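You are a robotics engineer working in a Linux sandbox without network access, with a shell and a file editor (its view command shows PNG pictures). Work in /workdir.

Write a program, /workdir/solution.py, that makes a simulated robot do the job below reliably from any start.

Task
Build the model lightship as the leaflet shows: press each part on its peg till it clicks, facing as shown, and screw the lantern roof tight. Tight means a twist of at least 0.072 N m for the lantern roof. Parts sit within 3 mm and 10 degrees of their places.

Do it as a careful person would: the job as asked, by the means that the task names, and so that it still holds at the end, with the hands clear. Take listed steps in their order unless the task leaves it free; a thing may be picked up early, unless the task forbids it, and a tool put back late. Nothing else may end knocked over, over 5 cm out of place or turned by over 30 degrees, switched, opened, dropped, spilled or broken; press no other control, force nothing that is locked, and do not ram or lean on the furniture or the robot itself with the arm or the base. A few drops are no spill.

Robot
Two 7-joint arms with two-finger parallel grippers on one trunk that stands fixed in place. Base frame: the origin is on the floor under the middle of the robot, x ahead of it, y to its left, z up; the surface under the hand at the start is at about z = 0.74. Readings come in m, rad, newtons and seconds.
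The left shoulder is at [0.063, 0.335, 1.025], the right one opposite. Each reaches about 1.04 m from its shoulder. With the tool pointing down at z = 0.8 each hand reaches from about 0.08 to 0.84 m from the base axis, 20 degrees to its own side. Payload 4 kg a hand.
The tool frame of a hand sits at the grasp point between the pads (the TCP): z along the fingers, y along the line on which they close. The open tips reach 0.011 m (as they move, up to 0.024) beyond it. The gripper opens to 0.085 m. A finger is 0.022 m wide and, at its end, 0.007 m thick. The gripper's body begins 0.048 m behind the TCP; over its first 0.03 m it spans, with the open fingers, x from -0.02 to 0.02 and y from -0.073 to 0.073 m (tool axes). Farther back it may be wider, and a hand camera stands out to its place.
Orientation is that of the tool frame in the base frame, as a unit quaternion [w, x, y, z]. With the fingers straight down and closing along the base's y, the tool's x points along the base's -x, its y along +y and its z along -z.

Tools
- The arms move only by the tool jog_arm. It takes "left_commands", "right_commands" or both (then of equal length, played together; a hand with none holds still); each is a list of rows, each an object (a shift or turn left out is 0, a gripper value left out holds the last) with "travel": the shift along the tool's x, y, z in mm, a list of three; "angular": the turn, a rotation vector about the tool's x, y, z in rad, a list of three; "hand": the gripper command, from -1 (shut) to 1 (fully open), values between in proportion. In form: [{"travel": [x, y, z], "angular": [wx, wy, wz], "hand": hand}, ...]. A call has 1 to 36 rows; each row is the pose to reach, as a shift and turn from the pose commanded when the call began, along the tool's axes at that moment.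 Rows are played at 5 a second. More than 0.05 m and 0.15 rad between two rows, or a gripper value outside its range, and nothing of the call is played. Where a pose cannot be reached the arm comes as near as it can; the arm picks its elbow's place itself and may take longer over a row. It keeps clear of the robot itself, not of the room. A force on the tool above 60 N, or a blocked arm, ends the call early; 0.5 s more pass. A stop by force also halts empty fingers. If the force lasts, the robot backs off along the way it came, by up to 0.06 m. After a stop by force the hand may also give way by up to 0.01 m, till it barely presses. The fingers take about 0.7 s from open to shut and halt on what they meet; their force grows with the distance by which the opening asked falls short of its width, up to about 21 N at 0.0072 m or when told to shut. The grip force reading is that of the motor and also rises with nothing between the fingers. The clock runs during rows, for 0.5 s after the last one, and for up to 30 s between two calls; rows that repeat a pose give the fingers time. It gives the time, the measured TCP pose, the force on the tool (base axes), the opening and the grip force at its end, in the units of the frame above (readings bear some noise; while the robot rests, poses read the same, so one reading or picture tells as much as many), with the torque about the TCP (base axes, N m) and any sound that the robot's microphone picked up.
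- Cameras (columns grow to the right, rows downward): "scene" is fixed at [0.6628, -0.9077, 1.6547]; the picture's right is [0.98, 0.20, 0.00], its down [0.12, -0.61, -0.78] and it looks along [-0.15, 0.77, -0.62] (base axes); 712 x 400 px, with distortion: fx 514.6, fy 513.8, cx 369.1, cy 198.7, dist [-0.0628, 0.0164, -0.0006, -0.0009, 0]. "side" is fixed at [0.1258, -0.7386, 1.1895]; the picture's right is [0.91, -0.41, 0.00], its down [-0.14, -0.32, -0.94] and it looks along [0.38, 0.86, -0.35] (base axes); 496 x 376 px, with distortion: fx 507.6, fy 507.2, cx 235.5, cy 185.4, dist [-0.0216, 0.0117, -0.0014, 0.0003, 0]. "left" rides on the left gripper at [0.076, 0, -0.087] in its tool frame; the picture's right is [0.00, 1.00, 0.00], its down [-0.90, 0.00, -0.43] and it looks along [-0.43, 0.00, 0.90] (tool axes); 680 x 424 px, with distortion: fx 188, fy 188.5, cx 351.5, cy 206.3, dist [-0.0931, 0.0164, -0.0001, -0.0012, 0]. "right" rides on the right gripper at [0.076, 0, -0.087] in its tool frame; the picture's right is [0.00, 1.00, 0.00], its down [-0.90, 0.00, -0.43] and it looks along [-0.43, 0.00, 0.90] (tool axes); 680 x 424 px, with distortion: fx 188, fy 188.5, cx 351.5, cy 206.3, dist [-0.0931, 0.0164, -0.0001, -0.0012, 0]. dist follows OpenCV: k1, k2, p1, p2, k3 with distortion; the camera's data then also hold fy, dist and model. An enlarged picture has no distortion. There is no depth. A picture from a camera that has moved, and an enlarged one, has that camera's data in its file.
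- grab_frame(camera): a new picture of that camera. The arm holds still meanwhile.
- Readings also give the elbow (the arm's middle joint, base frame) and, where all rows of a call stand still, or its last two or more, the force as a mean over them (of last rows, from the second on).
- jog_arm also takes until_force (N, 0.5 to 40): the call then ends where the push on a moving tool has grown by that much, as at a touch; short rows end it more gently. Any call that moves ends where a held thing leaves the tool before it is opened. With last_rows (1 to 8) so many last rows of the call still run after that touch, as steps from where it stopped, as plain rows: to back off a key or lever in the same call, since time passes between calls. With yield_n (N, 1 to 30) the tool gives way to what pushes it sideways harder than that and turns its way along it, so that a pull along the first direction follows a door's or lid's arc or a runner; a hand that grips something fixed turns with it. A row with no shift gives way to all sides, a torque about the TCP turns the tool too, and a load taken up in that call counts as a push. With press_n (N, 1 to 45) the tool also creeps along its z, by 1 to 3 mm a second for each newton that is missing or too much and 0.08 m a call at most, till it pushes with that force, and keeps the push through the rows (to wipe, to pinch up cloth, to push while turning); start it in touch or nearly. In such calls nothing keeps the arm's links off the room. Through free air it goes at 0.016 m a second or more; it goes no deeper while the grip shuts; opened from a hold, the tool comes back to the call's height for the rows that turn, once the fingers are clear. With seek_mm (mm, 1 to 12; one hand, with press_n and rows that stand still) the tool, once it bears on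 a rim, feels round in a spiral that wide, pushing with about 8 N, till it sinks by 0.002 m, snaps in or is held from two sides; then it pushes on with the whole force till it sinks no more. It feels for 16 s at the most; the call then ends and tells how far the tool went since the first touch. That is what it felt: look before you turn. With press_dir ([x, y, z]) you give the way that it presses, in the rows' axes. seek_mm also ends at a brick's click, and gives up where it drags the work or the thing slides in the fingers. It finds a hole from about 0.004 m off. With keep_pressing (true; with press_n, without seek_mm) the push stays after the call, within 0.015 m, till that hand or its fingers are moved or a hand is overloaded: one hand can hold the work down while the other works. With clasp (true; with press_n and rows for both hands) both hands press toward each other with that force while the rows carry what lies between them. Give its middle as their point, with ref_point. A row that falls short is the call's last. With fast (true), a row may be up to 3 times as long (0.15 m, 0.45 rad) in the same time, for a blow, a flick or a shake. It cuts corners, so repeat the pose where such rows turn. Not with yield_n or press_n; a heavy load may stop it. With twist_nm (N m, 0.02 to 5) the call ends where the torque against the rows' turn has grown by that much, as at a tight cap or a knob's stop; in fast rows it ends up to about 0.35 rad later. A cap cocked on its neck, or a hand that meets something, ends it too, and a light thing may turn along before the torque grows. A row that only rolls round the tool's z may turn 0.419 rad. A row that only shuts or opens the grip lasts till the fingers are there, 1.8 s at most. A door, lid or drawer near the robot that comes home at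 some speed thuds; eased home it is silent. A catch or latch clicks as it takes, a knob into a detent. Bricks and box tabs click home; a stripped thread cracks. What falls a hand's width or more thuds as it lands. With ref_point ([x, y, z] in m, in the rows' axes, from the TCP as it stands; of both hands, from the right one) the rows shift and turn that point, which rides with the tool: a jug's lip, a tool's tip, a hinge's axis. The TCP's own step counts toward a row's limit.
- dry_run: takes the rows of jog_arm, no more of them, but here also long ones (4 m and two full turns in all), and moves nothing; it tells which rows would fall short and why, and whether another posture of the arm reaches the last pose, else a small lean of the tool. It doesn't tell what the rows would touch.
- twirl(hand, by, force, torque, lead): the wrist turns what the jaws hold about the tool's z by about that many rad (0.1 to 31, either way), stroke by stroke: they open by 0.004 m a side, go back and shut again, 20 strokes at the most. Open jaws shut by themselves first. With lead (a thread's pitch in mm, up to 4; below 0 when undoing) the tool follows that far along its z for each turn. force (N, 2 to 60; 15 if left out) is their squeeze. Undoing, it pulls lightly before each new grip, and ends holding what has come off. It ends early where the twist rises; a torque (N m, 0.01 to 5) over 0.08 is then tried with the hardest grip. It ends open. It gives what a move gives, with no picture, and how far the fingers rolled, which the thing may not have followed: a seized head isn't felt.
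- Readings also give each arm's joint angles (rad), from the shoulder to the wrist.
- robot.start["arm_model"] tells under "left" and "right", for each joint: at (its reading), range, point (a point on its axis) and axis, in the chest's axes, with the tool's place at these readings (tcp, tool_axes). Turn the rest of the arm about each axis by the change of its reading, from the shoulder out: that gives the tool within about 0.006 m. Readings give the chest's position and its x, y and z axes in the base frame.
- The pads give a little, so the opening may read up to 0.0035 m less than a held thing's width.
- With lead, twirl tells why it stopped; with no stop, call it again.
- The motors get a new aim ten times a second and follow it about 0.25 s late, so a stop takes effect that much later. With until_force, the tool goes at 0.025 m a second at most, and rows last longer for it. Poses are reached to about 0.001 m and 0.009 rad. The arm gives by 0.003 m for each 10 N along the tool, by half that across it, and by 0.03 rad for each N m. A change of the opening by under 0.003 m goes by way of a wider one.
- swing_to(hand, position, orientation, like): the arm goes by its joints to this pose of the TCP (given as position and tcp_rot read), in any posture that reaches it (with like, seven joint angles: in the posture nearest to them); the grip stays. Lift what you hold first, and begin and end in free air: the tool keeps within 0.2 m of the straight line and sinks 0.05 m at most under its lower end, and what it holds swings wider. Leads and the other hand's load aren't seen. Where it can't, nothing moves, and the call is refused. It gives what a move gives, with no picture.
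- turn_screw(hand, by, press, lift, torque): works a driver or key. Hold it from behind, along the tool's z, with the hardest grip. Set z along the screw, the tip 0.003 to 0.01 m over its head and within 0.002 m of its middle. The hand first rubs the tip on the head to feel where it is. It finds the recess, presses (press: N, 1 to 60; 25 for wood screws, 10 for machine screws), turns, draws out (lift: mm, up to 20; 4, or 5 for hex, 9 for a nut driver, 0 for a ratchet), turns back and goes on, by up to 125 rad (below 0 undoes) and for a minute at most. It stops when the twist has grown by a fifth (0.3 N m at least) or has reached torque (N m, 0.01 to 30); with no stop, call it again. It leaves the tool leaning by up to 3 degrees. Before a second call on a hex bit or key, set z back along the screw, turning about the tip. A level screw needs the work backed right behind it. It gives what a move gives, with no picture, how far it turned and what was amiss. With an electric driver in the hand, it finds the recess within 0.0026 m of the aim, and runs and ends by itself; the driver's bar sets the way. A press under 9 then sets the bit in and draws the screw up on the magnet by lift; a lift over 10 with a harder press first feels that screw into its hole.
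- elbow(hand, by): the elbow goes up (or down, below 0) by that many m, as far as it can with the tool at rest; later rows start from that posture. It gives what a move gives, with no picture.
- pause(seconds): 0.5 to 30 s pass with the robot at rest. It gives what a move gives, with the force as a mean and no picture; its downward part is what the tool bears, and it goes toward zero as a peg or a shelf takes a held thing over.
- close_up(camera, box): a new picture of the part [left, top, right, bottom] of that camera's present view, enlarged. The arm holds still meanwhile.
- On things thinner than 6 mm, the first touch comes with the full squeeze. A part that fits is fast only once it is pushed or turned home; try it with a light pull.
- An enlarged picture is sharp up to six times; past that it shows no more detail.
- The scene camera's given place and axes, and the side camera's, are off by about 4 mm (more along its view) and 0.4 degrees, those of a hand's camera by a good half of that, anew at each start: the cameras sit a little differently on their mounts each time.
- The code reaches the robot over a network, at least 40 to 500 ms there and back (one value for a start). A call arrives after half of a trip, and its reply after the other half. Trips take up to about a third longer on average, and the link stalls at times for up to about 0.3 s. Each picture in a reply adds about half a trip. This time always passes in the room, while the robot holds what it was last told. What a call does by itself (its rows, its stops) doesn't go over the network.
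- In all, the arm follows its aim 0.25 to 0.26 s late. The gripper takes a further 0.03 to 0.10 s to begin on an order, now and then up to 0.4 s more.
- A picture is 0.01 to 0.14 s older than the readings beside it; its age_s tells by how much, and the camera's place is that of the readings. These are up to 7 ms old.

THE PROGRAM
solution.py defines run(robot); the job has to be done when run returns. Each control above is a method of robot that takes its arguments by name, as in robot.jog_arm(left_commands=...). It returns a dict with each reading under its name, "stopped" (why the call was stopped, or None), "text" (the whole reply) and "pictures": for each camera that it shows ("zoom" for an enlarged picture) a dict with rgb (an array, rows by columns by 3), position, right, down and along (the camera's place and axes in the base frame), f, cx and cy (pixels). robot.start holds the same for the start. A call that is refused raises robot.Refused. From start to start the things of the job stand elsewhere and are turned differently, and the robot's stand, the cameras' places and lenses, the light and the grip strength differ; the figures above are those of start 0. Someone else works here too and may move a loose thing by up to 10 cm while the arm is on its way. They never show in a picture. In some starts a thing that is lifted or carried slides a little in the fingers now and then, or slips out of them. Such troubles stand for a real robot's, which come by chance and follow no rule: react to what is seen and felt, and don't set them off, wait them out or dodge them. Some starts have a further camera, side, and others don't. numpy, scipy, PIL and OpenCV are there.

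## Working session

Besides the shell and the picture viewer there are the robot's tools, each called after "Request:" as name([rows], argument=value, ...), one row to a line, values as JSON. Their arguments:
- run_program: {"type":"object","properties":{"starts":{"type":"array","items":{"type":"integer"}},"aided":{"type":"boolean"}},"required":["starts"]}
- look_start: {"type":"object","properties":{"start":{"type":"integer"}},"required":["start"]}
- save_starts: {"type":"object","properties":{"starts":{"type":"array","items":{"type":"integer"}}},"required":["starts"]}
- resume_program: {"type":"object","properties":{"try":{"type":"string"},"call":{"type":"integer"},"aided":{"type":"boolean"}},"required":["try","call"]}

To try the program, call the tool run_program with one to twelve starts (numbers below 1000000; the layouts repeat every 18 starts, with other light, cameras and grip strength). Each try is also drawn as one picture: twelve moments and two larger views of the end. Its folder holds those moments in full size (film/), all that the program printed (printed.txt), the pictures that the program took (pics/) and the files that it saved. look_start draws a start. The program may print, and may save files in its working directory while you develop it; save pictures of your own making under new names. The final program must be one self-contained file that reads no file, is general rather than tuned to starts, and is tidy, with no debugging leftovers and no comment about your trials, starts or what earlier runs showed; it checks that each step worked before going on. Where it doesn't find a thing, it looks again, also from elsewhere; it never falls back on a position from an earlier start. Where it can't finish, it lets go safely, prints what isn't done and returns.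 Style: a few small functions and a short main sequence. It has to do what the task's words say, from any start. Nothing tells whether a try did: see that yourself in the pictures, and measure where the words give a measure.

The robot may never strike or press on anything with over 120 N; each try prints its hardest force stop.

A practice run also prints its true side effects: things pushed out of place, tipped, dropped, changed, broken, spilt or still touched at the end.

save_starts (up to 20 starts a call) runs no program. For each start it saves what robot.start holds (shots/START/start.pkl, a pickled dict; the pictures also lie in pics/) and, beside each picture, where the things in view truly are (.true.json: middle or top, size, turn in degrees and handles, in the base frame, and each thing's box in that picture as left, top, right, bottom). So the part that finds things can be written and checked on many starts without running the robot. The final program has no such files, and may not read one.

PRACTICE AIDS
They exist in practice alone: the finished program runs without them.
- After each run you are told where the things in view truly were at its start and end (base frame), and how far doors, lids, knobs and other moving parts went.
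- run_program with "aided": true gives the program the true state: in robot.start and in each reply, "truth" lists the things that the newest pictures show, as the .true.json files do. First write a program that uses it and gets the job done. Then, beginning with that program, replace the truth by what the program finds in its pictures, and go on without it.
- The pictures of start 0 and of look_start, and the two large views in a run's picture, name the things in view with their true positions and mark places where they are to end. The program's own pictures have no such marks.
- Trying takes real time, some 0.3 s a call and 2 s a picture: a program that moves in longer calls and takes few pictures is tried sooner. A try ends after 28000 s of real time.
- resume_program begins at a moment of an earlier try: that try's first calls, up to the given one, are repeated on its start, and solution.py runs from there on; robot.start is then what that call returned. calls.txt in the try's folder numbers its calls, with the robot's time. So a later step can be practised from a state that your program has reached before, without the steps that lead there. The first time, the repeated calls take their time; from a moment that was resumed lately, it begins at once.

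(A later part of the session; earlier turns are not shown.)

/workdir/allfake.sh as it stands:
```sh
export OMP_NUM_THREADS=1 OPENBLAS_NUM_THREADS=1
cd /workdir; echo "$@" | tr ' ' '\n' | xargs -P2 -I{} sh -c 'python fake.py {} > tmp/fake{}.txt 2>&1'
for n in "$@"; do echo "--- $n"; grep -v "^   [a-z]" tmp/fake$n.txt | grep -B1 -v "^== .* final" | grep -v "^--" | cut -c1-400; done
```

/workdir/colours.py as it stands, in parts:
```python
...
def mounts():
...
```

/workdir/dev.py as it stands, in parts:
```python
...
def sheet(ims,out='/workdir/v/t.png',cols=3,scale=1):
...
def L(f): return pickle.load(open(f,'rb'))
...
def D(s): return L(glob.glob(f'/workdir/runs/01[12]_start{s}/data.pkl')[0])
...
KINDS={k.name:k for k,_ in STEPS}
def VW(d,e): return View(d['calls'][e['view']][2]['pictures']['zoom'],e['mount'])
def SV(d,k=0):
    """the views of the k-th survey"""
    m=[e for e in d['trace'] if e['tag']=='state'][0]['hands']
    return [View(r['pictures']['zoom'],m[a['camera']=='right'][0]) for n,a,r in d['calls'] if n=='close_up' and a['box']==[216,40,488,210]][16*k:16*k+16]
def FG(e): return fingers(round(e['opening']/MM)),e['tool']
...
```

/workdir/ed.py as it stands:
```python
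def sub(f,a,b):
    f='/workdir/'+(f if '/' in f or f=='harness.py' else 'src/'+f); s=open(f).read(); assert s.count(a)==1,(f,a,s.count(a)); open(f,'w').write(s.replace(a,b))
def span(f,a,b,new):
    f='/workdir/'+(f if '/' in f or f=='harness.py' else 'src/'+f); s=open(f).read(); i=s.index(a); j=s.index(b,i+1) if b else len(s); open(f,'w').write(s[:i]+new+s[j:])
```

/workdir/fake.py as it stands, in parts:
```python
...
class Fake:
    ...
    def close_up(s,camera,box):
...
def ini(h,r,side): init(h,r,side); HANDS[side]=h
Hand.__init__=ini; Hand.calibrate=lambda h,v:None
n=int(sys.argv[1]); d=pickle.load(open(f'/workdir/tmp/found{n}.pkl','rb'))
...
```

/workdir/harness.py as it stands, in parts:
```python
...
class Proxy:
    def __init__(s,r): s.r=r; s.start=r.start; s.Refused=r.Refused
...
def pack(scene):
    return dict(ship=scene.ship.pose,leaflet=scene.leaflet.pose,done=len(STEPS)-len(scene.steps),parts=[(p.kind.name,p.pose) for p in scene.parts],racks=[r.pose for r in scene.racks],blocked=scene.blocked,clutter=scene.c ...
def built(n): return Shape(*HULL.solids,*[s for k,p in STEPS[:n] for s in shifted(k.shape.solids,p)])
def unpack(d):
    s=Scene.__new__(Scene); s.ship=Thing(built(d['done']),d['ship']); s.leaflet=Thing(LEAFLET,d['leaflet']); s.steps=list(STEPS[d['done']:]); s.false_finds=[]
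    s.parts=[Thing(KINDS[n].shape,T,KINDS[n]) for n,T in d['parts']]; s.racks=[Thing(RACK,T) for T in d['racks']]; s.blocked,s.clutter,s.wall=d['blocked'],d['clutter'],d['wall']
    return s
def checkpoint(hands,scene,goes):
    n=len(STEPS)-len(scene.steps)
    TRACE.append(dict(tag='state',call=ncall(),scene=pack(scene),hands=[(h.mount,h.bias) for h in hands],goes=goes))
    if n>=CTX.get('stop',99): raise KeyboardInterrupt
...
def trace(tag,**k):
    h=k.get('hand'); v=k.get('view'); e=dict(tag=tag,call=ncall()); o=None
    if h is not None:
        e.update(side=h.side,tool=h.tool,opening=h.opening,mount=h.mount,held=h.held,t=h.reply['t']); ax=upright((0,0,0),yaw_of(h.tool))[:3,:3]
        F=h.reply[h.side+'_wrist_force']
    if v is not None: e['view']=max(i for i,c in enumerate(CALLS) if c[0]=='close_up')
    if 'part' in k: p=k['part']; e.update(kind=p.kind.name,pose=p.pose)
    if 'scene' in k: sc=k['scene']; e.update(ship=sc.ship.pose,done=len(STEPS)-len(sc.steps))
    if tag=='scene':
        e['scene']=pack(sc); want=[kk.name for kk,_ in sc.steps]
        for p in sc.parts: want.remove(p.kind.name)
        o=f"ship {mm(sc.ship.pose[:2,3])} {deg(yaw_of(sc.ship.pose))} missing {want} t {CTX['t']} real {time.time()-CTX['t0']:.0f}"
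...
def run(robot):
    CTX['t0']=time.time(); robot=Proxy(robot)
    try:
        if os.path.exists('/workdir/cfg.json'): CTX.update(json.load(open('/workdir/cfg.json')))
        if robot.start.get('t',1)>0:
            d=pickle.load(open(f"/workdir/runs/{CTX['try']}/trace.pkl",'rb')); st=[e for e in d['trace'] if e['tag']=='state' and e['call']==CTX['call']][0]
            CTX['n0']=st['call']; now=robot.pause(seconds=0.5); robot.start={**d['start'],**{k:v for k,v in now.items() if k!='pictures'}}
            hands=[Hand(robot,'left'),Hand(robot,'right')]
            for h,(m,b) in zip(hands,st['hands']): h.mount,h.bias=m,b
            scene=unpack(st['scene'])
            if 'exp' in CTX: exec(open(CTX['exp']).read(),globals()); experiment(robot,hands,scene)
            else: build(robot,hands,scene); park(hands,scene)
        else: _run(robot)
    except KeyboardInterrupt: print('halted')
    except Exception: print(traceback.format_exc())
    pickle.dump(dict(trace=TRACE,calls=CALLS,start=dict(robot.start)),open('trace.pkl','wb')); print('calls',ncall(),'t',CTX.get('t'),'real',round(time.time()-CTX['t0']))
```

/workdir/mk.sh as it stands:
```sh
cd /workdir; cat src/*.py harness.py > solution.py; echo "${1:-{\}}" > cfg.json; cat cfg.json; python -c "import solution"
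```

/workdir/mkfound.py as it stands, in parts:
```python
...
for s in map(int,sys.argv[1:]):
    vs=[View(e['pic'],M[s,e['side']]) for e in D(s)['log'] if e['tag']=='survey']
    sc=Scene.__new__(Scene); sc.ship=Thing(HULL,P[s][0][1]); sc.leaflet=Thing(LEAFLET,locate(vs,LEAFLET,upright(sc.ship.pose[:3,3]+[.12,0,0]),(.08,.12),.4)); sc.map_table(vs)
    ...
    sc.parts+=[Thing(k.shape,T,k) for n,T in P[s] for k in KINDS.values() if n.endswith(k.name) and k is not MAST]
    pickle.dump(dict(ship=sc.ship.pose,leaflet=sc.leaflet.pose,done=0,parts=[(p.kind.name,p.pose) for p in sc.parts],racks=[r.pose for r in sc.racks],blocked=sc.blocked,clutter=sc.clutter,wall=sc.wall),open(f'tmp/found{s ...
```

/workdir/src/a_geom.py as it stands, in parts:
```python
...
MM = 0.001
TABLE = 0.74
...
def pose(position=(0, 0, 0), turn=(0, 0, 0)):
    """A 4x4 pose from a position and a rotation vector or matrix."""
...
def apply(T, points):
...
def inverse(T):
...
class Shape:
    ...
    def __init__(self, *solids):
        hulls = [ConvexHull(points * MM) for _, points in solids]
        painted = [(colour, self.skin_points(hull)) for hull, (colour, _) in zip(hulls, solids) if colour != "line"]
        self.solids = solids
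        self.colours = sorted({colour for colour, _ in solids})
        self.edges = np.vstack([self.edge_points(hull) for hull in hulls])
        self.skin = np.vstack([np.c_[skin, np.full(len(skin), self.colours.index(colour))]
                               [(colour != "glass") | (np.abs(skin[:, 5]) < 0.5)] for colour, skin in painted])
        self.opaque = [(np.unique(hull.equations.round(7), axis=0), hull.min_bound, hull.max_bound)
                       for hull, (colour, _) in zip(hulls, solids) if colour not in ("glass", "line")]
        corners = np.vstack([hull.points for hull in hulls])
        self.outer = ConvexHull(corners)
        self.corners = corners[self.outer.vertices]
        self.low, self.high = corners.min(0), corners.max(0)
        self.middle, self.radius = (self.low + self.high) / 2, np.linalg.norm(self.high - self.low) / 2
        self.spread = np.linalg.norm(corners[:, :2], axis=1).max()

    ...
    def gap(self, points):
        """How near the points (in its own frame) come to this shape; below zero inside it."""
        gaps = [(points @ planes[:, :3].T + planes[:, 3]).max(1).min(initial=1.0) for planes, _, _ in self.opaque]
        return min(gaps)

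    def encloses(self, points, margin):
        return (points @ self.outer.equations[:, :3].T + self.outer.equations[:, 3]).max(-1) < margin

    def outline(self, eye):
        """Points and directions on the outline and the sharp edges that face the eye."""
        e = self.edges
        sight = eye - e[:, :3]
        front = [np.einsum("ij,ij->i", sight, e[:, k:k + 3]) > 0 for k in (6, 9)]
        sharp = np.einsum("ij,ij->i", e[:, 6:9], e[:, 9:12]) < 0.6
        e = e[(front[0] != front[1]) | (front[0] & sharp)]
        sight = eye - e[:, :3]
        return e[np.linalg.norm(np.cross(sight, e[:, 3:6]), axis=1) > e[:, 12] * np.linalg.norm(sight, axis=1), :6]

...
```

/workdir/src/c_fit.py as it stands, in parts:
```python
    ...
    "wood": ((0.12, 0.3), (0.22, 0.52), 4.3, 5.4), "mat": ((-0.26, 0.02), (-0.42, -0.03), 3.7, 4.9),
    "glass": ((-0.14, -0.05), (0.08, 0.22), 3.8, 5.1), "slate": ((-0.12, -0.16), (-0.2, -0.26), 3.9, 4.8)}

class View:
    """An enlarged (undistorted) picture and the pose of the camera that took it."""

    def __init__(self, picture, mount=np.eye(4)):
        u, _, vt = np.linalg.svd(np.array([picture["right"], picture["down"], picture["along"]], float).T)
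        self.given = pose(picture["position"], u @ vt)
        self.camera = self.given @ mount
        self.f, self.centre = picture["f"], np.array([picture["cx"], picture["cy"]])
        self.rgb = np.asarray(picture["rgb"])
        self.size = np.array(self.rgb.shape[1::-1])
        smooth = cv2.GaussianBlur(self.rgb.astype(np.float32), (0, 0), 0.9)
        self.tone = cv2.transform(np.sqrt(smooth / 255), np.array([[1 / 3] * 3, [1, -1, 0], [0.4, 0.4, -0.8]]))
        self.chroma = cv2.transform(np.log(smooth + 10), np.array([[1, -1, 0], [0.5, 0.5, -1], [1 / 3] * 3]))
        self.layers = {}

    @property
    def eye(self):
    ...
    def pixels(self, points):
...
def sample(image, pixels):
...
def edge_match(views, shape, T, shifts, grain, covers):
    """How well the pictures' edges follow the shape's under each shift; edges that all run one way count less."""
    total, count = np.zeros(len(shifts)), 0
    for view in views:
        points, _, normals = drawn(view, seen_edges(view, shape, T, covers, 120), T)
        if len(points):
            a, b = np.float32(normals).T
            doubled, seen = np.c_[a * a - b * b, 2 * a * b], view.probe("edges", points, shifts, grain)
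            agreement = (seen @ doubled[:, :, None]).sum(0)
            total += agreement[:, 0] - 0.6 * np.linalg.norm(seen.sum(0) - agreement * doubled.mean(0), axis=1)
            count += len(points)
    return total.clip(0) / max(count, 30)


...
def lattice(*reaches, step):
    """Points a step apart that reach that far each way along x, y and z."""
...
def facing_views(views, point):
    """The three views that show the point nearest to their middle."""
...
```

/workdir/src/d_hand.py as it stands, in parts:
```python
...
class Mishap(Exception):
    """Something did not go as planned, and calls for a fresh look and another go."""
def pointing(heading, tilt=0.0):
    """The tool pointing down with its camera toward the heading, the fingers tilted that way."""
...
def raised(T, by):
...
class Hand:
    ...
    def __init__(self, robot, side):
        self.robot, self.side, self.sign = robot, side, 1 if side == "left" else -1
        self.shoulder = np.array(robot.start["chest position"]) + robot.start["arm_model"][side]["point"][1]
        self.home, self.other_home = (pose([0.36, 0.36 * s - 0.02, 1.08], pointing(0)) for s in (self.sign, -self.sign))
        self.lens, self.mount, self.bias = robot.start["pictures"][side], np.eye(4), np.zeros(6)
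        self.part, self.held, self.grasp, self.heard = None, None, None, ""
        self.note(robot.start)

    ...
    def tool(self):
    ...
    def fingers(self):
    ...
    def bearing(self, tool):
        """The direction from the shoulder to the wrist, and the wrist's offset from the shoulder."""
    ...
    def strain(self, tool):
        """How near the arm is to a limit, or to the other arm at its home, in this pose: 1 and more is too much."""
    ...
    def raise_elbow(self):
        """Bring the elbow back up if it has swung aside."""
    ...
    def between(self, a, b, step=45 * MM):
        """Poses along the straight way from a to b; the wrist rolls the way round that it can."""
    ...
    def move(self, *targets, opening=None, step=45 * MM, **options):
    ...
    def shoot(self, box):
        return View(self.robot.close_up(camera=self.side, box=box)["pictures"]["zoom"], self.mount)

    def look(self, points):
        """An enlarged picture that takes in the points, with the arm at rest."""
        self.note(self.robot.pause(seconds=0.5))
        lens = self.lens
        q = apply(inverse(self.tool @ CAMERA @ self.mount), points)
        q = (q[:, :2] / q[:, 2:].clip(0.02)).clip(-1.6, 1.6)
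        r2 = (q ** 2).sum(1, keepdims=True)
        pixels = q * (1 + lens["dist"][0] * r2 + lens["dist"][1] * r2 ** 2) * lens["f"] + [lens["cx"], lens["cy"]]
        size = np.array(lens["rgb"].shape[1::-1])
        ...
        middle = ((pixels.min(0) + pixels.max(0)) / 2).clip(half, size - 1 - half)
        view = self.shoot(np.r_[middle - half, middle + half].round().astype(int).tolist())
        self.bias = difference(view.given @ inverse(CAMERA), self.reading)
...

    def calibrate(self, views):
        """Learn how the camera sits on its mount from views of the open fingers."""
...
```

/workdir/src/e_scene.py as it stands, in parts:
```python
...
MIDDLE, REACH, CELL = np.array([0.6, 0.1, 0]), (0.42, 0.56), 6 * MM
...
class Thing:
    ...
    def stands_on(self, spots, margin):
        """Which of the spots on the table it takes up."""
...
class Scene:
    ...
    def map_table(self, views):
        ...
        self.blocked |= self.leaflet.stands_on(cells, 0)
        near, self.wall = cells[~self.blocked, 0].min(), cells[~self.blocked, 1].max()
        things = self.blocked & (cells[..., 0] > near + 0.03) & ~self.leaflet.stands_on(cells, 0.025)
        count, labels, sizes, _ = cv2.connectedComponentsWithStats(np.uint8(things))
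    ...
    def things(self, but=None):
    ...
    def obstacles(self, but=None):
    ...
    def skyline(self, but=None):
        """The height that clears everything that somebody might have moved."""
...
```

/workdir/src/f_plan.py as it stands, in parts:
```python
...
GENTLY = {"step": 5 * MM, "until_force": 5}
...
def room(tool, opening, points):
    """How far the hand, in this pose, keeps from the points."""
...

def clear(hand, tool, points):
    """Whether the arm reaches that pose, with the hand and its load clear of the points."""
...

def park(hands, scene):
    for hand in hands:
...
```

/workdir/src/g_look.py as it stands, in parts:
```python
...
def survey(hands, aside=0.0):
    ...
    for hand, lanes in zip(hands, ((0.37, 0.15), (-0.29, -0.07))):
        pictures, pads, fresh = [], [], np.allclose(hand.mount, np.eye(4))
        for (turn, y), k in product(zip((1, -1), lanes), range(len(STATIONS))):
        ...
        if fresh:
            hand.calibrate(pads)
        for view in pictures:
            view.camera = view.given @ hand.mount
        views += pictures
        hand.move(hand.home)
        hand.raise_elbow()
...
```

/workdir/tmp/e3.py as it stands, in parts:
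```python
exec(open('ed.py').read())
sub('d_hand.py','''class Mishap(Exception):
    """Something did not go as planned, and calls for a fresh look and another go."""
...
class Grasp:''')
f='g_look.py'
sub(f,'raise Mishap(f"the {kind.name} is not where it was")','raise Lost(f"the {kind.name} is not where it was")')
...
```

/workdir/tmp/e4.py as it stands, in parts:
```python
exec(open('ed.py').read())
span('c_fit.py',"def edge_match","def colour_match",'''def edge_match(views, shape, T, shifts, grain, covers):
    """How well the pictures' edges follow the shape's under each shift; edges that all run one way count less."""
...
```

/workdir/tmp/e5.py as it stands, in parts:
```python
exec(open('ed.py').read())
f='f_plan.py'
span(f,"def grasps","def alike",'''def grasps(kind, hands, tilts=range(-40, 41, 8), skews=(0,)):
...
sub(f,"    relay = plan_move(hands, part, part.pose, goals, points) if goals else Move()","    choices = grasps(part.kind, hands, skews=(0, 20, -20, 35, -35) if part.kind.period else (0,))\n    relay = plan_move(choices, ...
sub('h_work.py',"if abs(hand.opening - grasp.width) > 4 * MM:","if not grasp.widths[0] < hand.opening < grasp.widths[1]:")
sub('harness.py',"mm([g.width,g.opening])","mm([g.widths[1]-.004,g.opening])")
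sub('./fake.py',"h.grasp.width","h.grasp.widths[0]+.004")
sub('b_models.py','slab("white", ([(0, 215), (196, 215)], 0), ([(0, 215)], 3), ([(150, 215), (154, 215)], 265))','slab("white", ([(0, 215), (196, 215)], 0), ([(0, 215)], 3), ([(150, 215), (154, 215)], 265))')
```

```bash
cd /workdir && export OMP_NUM_THREADS=1 OPENBLAS_NUM_THREADS=1 && cat > tmp/b5.py <<'E'
exec(open('dev.py').read())
M=L('tmp/mounts.pkl'); P=L('tmp/poses.pkl')
for s in range(18):
    log=[e for e in D(s)['log'] if e['tag']=='survey']; x=P[s][0][1][0,3]; o=f'{s}'
    for side in('left','right'):
        vs=[View(e['pic'],M[s,side]) for e in log if e['side']==side]
        c=np.vstack([v.chroma[::4,::4].reshape(-1,3) for v in vs]); g=c[(c[:,0]<-.2)&(c[:,1]-c[:,0]>.2)]; cast=np.median(g,0)-[-.345,-.005,4.45]; o+=f' {cast.round(2)}'
    pts=lattice(.08,.03,step=.004)+[x-.12,-.42,TABLE]; v=facing_views(vs,pts.mean(0))[0]; o+=' slate '+str((np.median(sample(v.chroma,v.pixels(pts)[:,None])[:,0],0)-cast).round(2))
    print(o,'wall',(np.median(vs[-1].chroma[:80].reshape(-1,3),0)-cast).round(2))
E
python tmp/b5.py
```

```text
0 [0.01 0.02 0.07] [-0.01  0.02  0.07] slate [-0.09 -0.14  4.31] wall [-0.01 -0.01  5.  ]
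1 [-0.04 -0.02  0.05] [0.02 0.03 0.14] slate [-0.09 -0.13  4.41] wall [-0.02 -0.02  4.95]
2 [-0.02 -0.02 -0.05] [-0.03 -0.01  0.17] slate [-0.09 -0.14  4.41] wall [-0.02 -0.02  4.9 ]
3 [-0.01 -0.01  0.14] [-0.01 -0.01  0.13] slate [-0.09 -0.14  4.41] wall [0.03 0.06 4.99]
4 [-0.02 -0.03 -0.05] [-0.01 -0.03  0.05] slate [-0.1  -0.14  4.37] wall [-0.02 -0.01  4.98]
5 [ 0.01  0.03 -0.03] [-0.05 -0.02  0.07] slate [-0.09 -0.13  4.32] wall [-0.    0.01  4.97]
6 [ 0.01 -0.01  0.03] [-0.01 -0.01  0.21] slate [-0.1  -0.14  4.39] wall [0.02 0.06 4.84]
7 [-0.01 -0.02  0.03] [-0.07 -0.08  0.17] slate [-0.09 -0.14  4.39] wall [-0.    0.01  5.  ]
8 [0.01 0.02 0.02] [-0.03 -0.02  0.04] slate [-0.09 -0.13  4.37] wall [-0.01 -0.    4.98]
9 [ 0.01  0.01 -0.04] [-0.01  0.01  0.08] slate [-0.09 -0.14  4.37] wall [-0.01  0.    4.99]
10 [ 0.01  0.01 -0.08] [-0.02 -0.02  0.03] slate [-0.1  -0.15  4.39] wall [-0.02 -0.02  5.01]
11 [-0.03 -0.04  0.08] [-0.   -0.01  0.05] slate [-0.09 -0.13  4.31] wall [-0.02 -0.01  5.05]
12 [-0.01 -0.   -0.06] [-0.03 -0.02  0.15] slate [-0.1  -0.14  4.4 ] wall [-0.02 -0.01  5.07]
13 [-0.    0.01 -0.04] [-0.01  0.02  0.11] slate [-0.09 -0.14  4.38] wall [-0.01  0.    4.92]
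14 [-0.03 -0.03 -0.1 ] [-0.05 -0.03  0.06] slate [-0.1  -0.14  4.34] wall [-0.02 -0.02  5.01]
15 [0.01 0.02 0.05] [0.07 0.09 0.08] slate [-0.09 -0.14  4.35] wall [-0.01 -0.01  4.94]
16 [-0.01 -0.03 -0.1 ] [-0.01 -0.02  0.03] slate [-0.09 -0.14  4.38] wall [-0.01  0.    4.96]
17 [-0.  -0.   0.1] [ 0.   -0.01  0.06] slate [-0.09 -0.14  4.32] wall [-0.01 -0.01  4.95]
```

```bash
cd /workdir && export OMP_NUM_THREADS=1 OPENBLAS_NUM_THREADS=1 && cat > tmp/e6.py <<'E'
exec(open('ed.py').read())
f='c_fit.py'
sub(f,"def __init__(self, picture, mount=np.eye(4)):","def __init__(self, picture, mount=np.eye(4), cast=(0, 0, 0)):")
sub(f,"        self.layers = {}\n","        self.chroma -= np.float32(cast)\n        self.layers = {}\n")
sub(f,'"slate": ((-0.12, -0.16), (-0.2, -0.26), 3.9, 4.8)','"slate": ((-0.11, -0.15), (-0.15, -0.2), 3.9, 4.7)')
f='d_hand.py'
sub(f,"""        self.lens, self.mount, self.bias = robot.start["pictures"][side], np.eye(4), np.zeros(6)""","""        self.lens, self.mount, self.cast, self.bias = robot.start["pictures"][side], None, None, np.zeros(6)""")
sub(f,"""return View(self.robot.close_up(camera=self.side, box=box)["pictures"]["zoom"], self.mount)""","""return self.robot.close_up(camera=self.side, box=box)["pictures"]["zoom"]""")
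sub(f,"view = self.shoot(np.r_[middle - half, middle + half].round().astype(int).tolist())","view = View(self.shoot(np.r_[middle - half, middle + half].round().astype(int).tolist()), self.mount, self.cast)")
span(f,"    def calibrate","        for view in views:",'''    def calibrate(self, of_table, of_fingers):
        """Learn the camera's colour cast from the green mat, and how it sits on its mount from the open fingers."""
        chroma = np.vstack([View(picture).chroma[::4, ::4].reshape(-1, 3) for picture in of_table])
        green = chroma[(chroma[:, 0] < -0.2) & (chroma[:, 1] - chroma[:, 0] > 0.2), :2]
        self.cast = (*(np.median(green, 0) - [-0.345, -0.005]), 0) if len(green) > 3000 else (0, 0, 0)
        views = [View(picture) for picture in of_fingers]
''')
f='g_look.py'
sub(f,"np.allclose(hand.mount, np.eye(4))","hand.mount is None")
sub(f,'''            hand.calibrate(pads)
        for view in pictures:
            view.camera = view.given @ hand.mount
        views += pictures
''','''            hand.calibrate(pictures, pads)
        views += [View(picture, hand.mount, hand.cast) for picture in pictures]
''')
f='e_scene.py'
sub(f,'''        near, self.wall = cells[~self.blocked, 0].min(), cells[~self.blocked, 1].max()
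''','''        near = cells[0, self.blocked.mean(0) < 0.6, 0].min()
        self.blocked |= cells[..., 0] < near
''')
f='f_plan.py'
span(f,"def clear(","def park",'''def clearance(hand, tool, points):
    """How far the hand and its load keep from the points in that pose, up to 1 cm; below zero out of reach."""
    gaps = [0.01, room(tool, hand.opening, points), 0.2 * (1.05 - hand.strain(tool))]
    if hand.part:
        gaps.append(hand.part.shape.gap(apply(inverse(tool @ hand.held), points)))
    return min(gaps)


def route(hand, scene, target):
    """The stops on a way to the target: over everything if the arm reaches so high, else round the tallest things."""
    body = hand.fingers()[0].corners
    body = np.vstack([body, apply(hand.held, hand.part.shape.corners)]) if hand.part else body
    points, floor = scene.obstacles(hand.part), scene.skyline(hand.part) + 12 * MM
    inside = pose([0.42, (hand.tool[1, 3] + target[1, 3]) / 2, 0], pointing(hand.bearing(target)[0]))
    best = -np.inf, None
    for height, stops in product(floor + np.r_[0:0.17:0.02, -0.02:TABLE + 0.02 - floor:-0.02], ([], [inside])):
        way = [raised(T, max(0, height - apply(T, body)[:, 2].min())) for T in [hand.tool, *stops, target]]
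        poses = [T for a, b in zip(way, way[1:]) for T in hand.between(a, b, 20 * MM)]
        gap = min(clearance(hand, T, points[points[:, 2] > height - 12 * MM]) for T in poses)
        best = max(best, (gap - MM * bool(best[1]), way), key=itemgetter(0))
        if gap > 8 * MM:
            return way
    print("no clear way %.1f" % (best[0] / MM))  #D
    return best[1]


def travel(hand, scene, target, opening=None):
    if hand.move(*route(hand, scene, target), opening=opening) or hand.move(target, **(GENTLY if hand.part else {})):
        hand.move(raised(hand.tool, 0.03))
        raise Mishap(f"the {hand.side} arm was stopped on its way")
    hand.raise_elbow()


''')
sub('h_work.py',"clear(hand, tool, points):","clearance(hand, tool, points) > 8 * MM:")
span('a_geom.py',"    def encloses","    def outline","")
sub('a_geom.py',"        self.outer = ConvexHull(corners)\n        self.corners = corners[self.outer.vertices]\n","        self.corners = corners[ConvexHull(corners).vertices]\n")
sub('a_geom.py',"        return min(gaps)","        return min(gaps, default=1.0)")
f='harness.py'
sub(f,",wall=scene.wall",""); sub(f,"s.blocked,s.clutter,s.wall=d['blocked'],d['clutter'],d['wall']","s.blocked,s.clutter=d['blocked'],d['clutter']")
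sub(f,"hands=[(h.mount,h.bias) for h in hands]","hands=[(h.mount,h.bias,h.cast) for h in hands]")
sub(f,"for h,(m,b) in zip(hands,st['hands']): h.mount,h.bias=m,b","for h,(m,b,c) in zip(hands,st['hands']): h.mount,h.bias,h.cast=m,b,c")
sub(f,"mount=h.mount,","mount=h.mount,cast=h.cast,")
f='./dev.py'
sub(f,"s.blocked,s.clutter,s.wall=d['blocked'],d['clutter'],d['wall']","s.blocked,s.clutter=d['blocked'],d['clutter']")
sub(f,"e['mount'])","e['mount'],e.get('cast',(0,0,0)))")
sub(f,"m[a['camera']=='right'][0])","*m[a['camera']=='right'][::2])")
sub('./fake.py',"Hand.calibrate=lambda h,v:None","Hand.calibrate=lambda h,v,w:h.__dict__.update(mount=np.eye(4),cast=(0,0,0))")
for f in('./mkfound.py','./tsearch.py'):
    sub(f,",wall=sc.wall",""); sub(f,"[View(e['pic'],M[s,e['side']]) for e in D(s)['log'] if e['tag']=='survey']","OV(s)")
E
python tmp/e6.py; cat >> dev.py <<'E'
def OV(s):
    """old surveys, with their casts"""
    M=L('/workdir/tmp/mounts.pkl'); log=[e for e in D(s)['log'] if e['tag']=='survey']; out=[]
    for side in('left','right'):
        ps=[e['pic'] for e in log if e['side']==side]; c=np.vstack([View(p).chroma[::4,::4].reshape(-1,3) for p in ps]); g=c[(c[:,0]<-.2)&(c[:,1]-c[:,0]>.2),:2]
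        out+=[View(p,M[s,side],(*(np.median(g,0)-[-.345,-.005]),0)) for p in ps]
    return out
E
python mkfound.py 0 1 2 3 4 5 6 7 8 > tmp/o1.txt 2>&1 & python mkfound.py 9 10 11 12 13 14 15 16 17 | tr '\n' ' '; wait; cat tmp/o1.txt | tr '\n' ' '
python - <<'E'
exec(open('dev.py').read())
ims=[]
for s in range(18):
    sc=unpack(L(f'tmp/found{s}.pkl')); im=np.repeat(np.uint8(~sc.blocked*160)[...,None],3,2)
    for p in sc.clutter[np.argsort(sc.clutter[:,2])]:
        c,r=np.round((p-MIDDLE)[:2]/CELL).astype(int)+np.array(sc.blocked.shape[::-1])//2; im[r,c]=(255,0,0) if p[2]>.9 else (255,255,0)
    ims.append(im[::-1].copy())
sheet(ims,cols=9)
E
```

```text
9 17 10 17 11 17 12 17 13 17 14 17 15 17 16 17 17 17 0 17 1 17 2 17 3 17 4 17 5 17 6 17 7 17 8 17 
```

View /workdir/v/t.png

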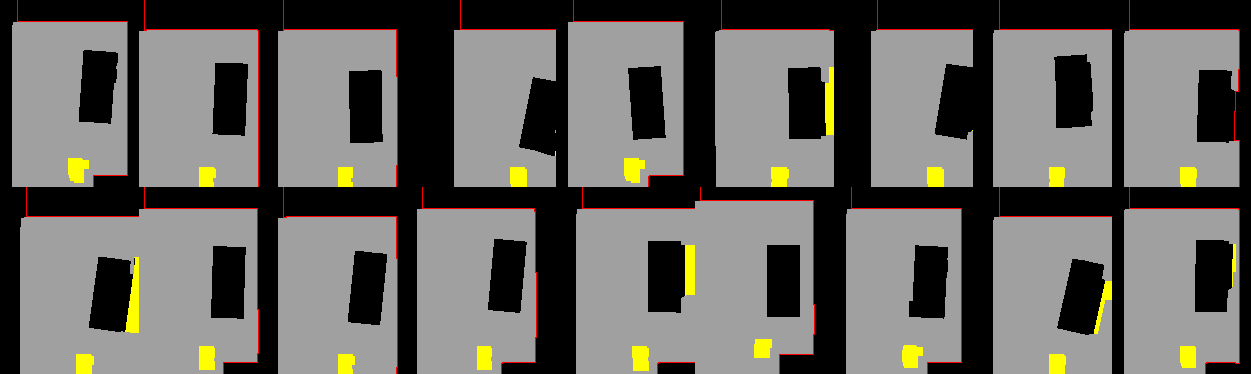

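```bash
cd /workdir && export OMP_NUM_THREADS=1 OPENBLAS_NUM_THREADS=1 && python - <<'E'
exec(open('ed.py').read())
f='e_scene.py'
sub(f,"near = cells[0, self.blocked.mean(0) < 0.6, 0].min()","near, side = cells[0, self.blocked.mean(0) < 0.6, 0].min(), cells[self.blocked.mean(1) < 0.6, 0, 1].max()")
sub(f,"things = self.blocked & (cells[..., 0] > near + 0.03) & ~self.leaflet.stands_on(cells, 0.025)","things = self.blocked & ((cells[..., 0] > near + 0.03) | (cells[..., 1] > side))\n        things &= ~self.leaflet.stands_on(cells, 0.025)")
E
python mkfound.py 7 15 10 | tr '\n' ' '; bash mk.sh '{"halt":2}'; bash allfake.sh 7 15 10 6 | grep -v "^==.*final" | cut -c1-150
```

```text
7 17 15 17 10 17 {"halt":2}
--- 7
no clear way 4.4
no clear way 4.1
      strain left 1.07 [ 0.54 -0.24  0.96]
      strain left 1.07 [ 0.54 -0.24  0.96]
calls 406 t 637.3 real 45
--- 15
      strain left 1.06 [ 0.49 -0.19  1.02]
      strain left 1.06 [ 0.49 -0.19  1.02]
calls 403 t 630.2 real 30
--- 10
no clear way 8.0
      strain left 1.07 [ 0.51 -0.19  1.  ]
      strain left 1.07 [ 0.51 -0.19  1.  ]
calls 402 t 616.1 real 37
--- 6
== 0 windlass call 40 t 50.6 real 14 left RELAY cost 35.7 tilt 40.0 w [26.4 40.4] head 153.0 -125.0 at [905.0 320.0]
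calls 428 t 688.7 real 50
```

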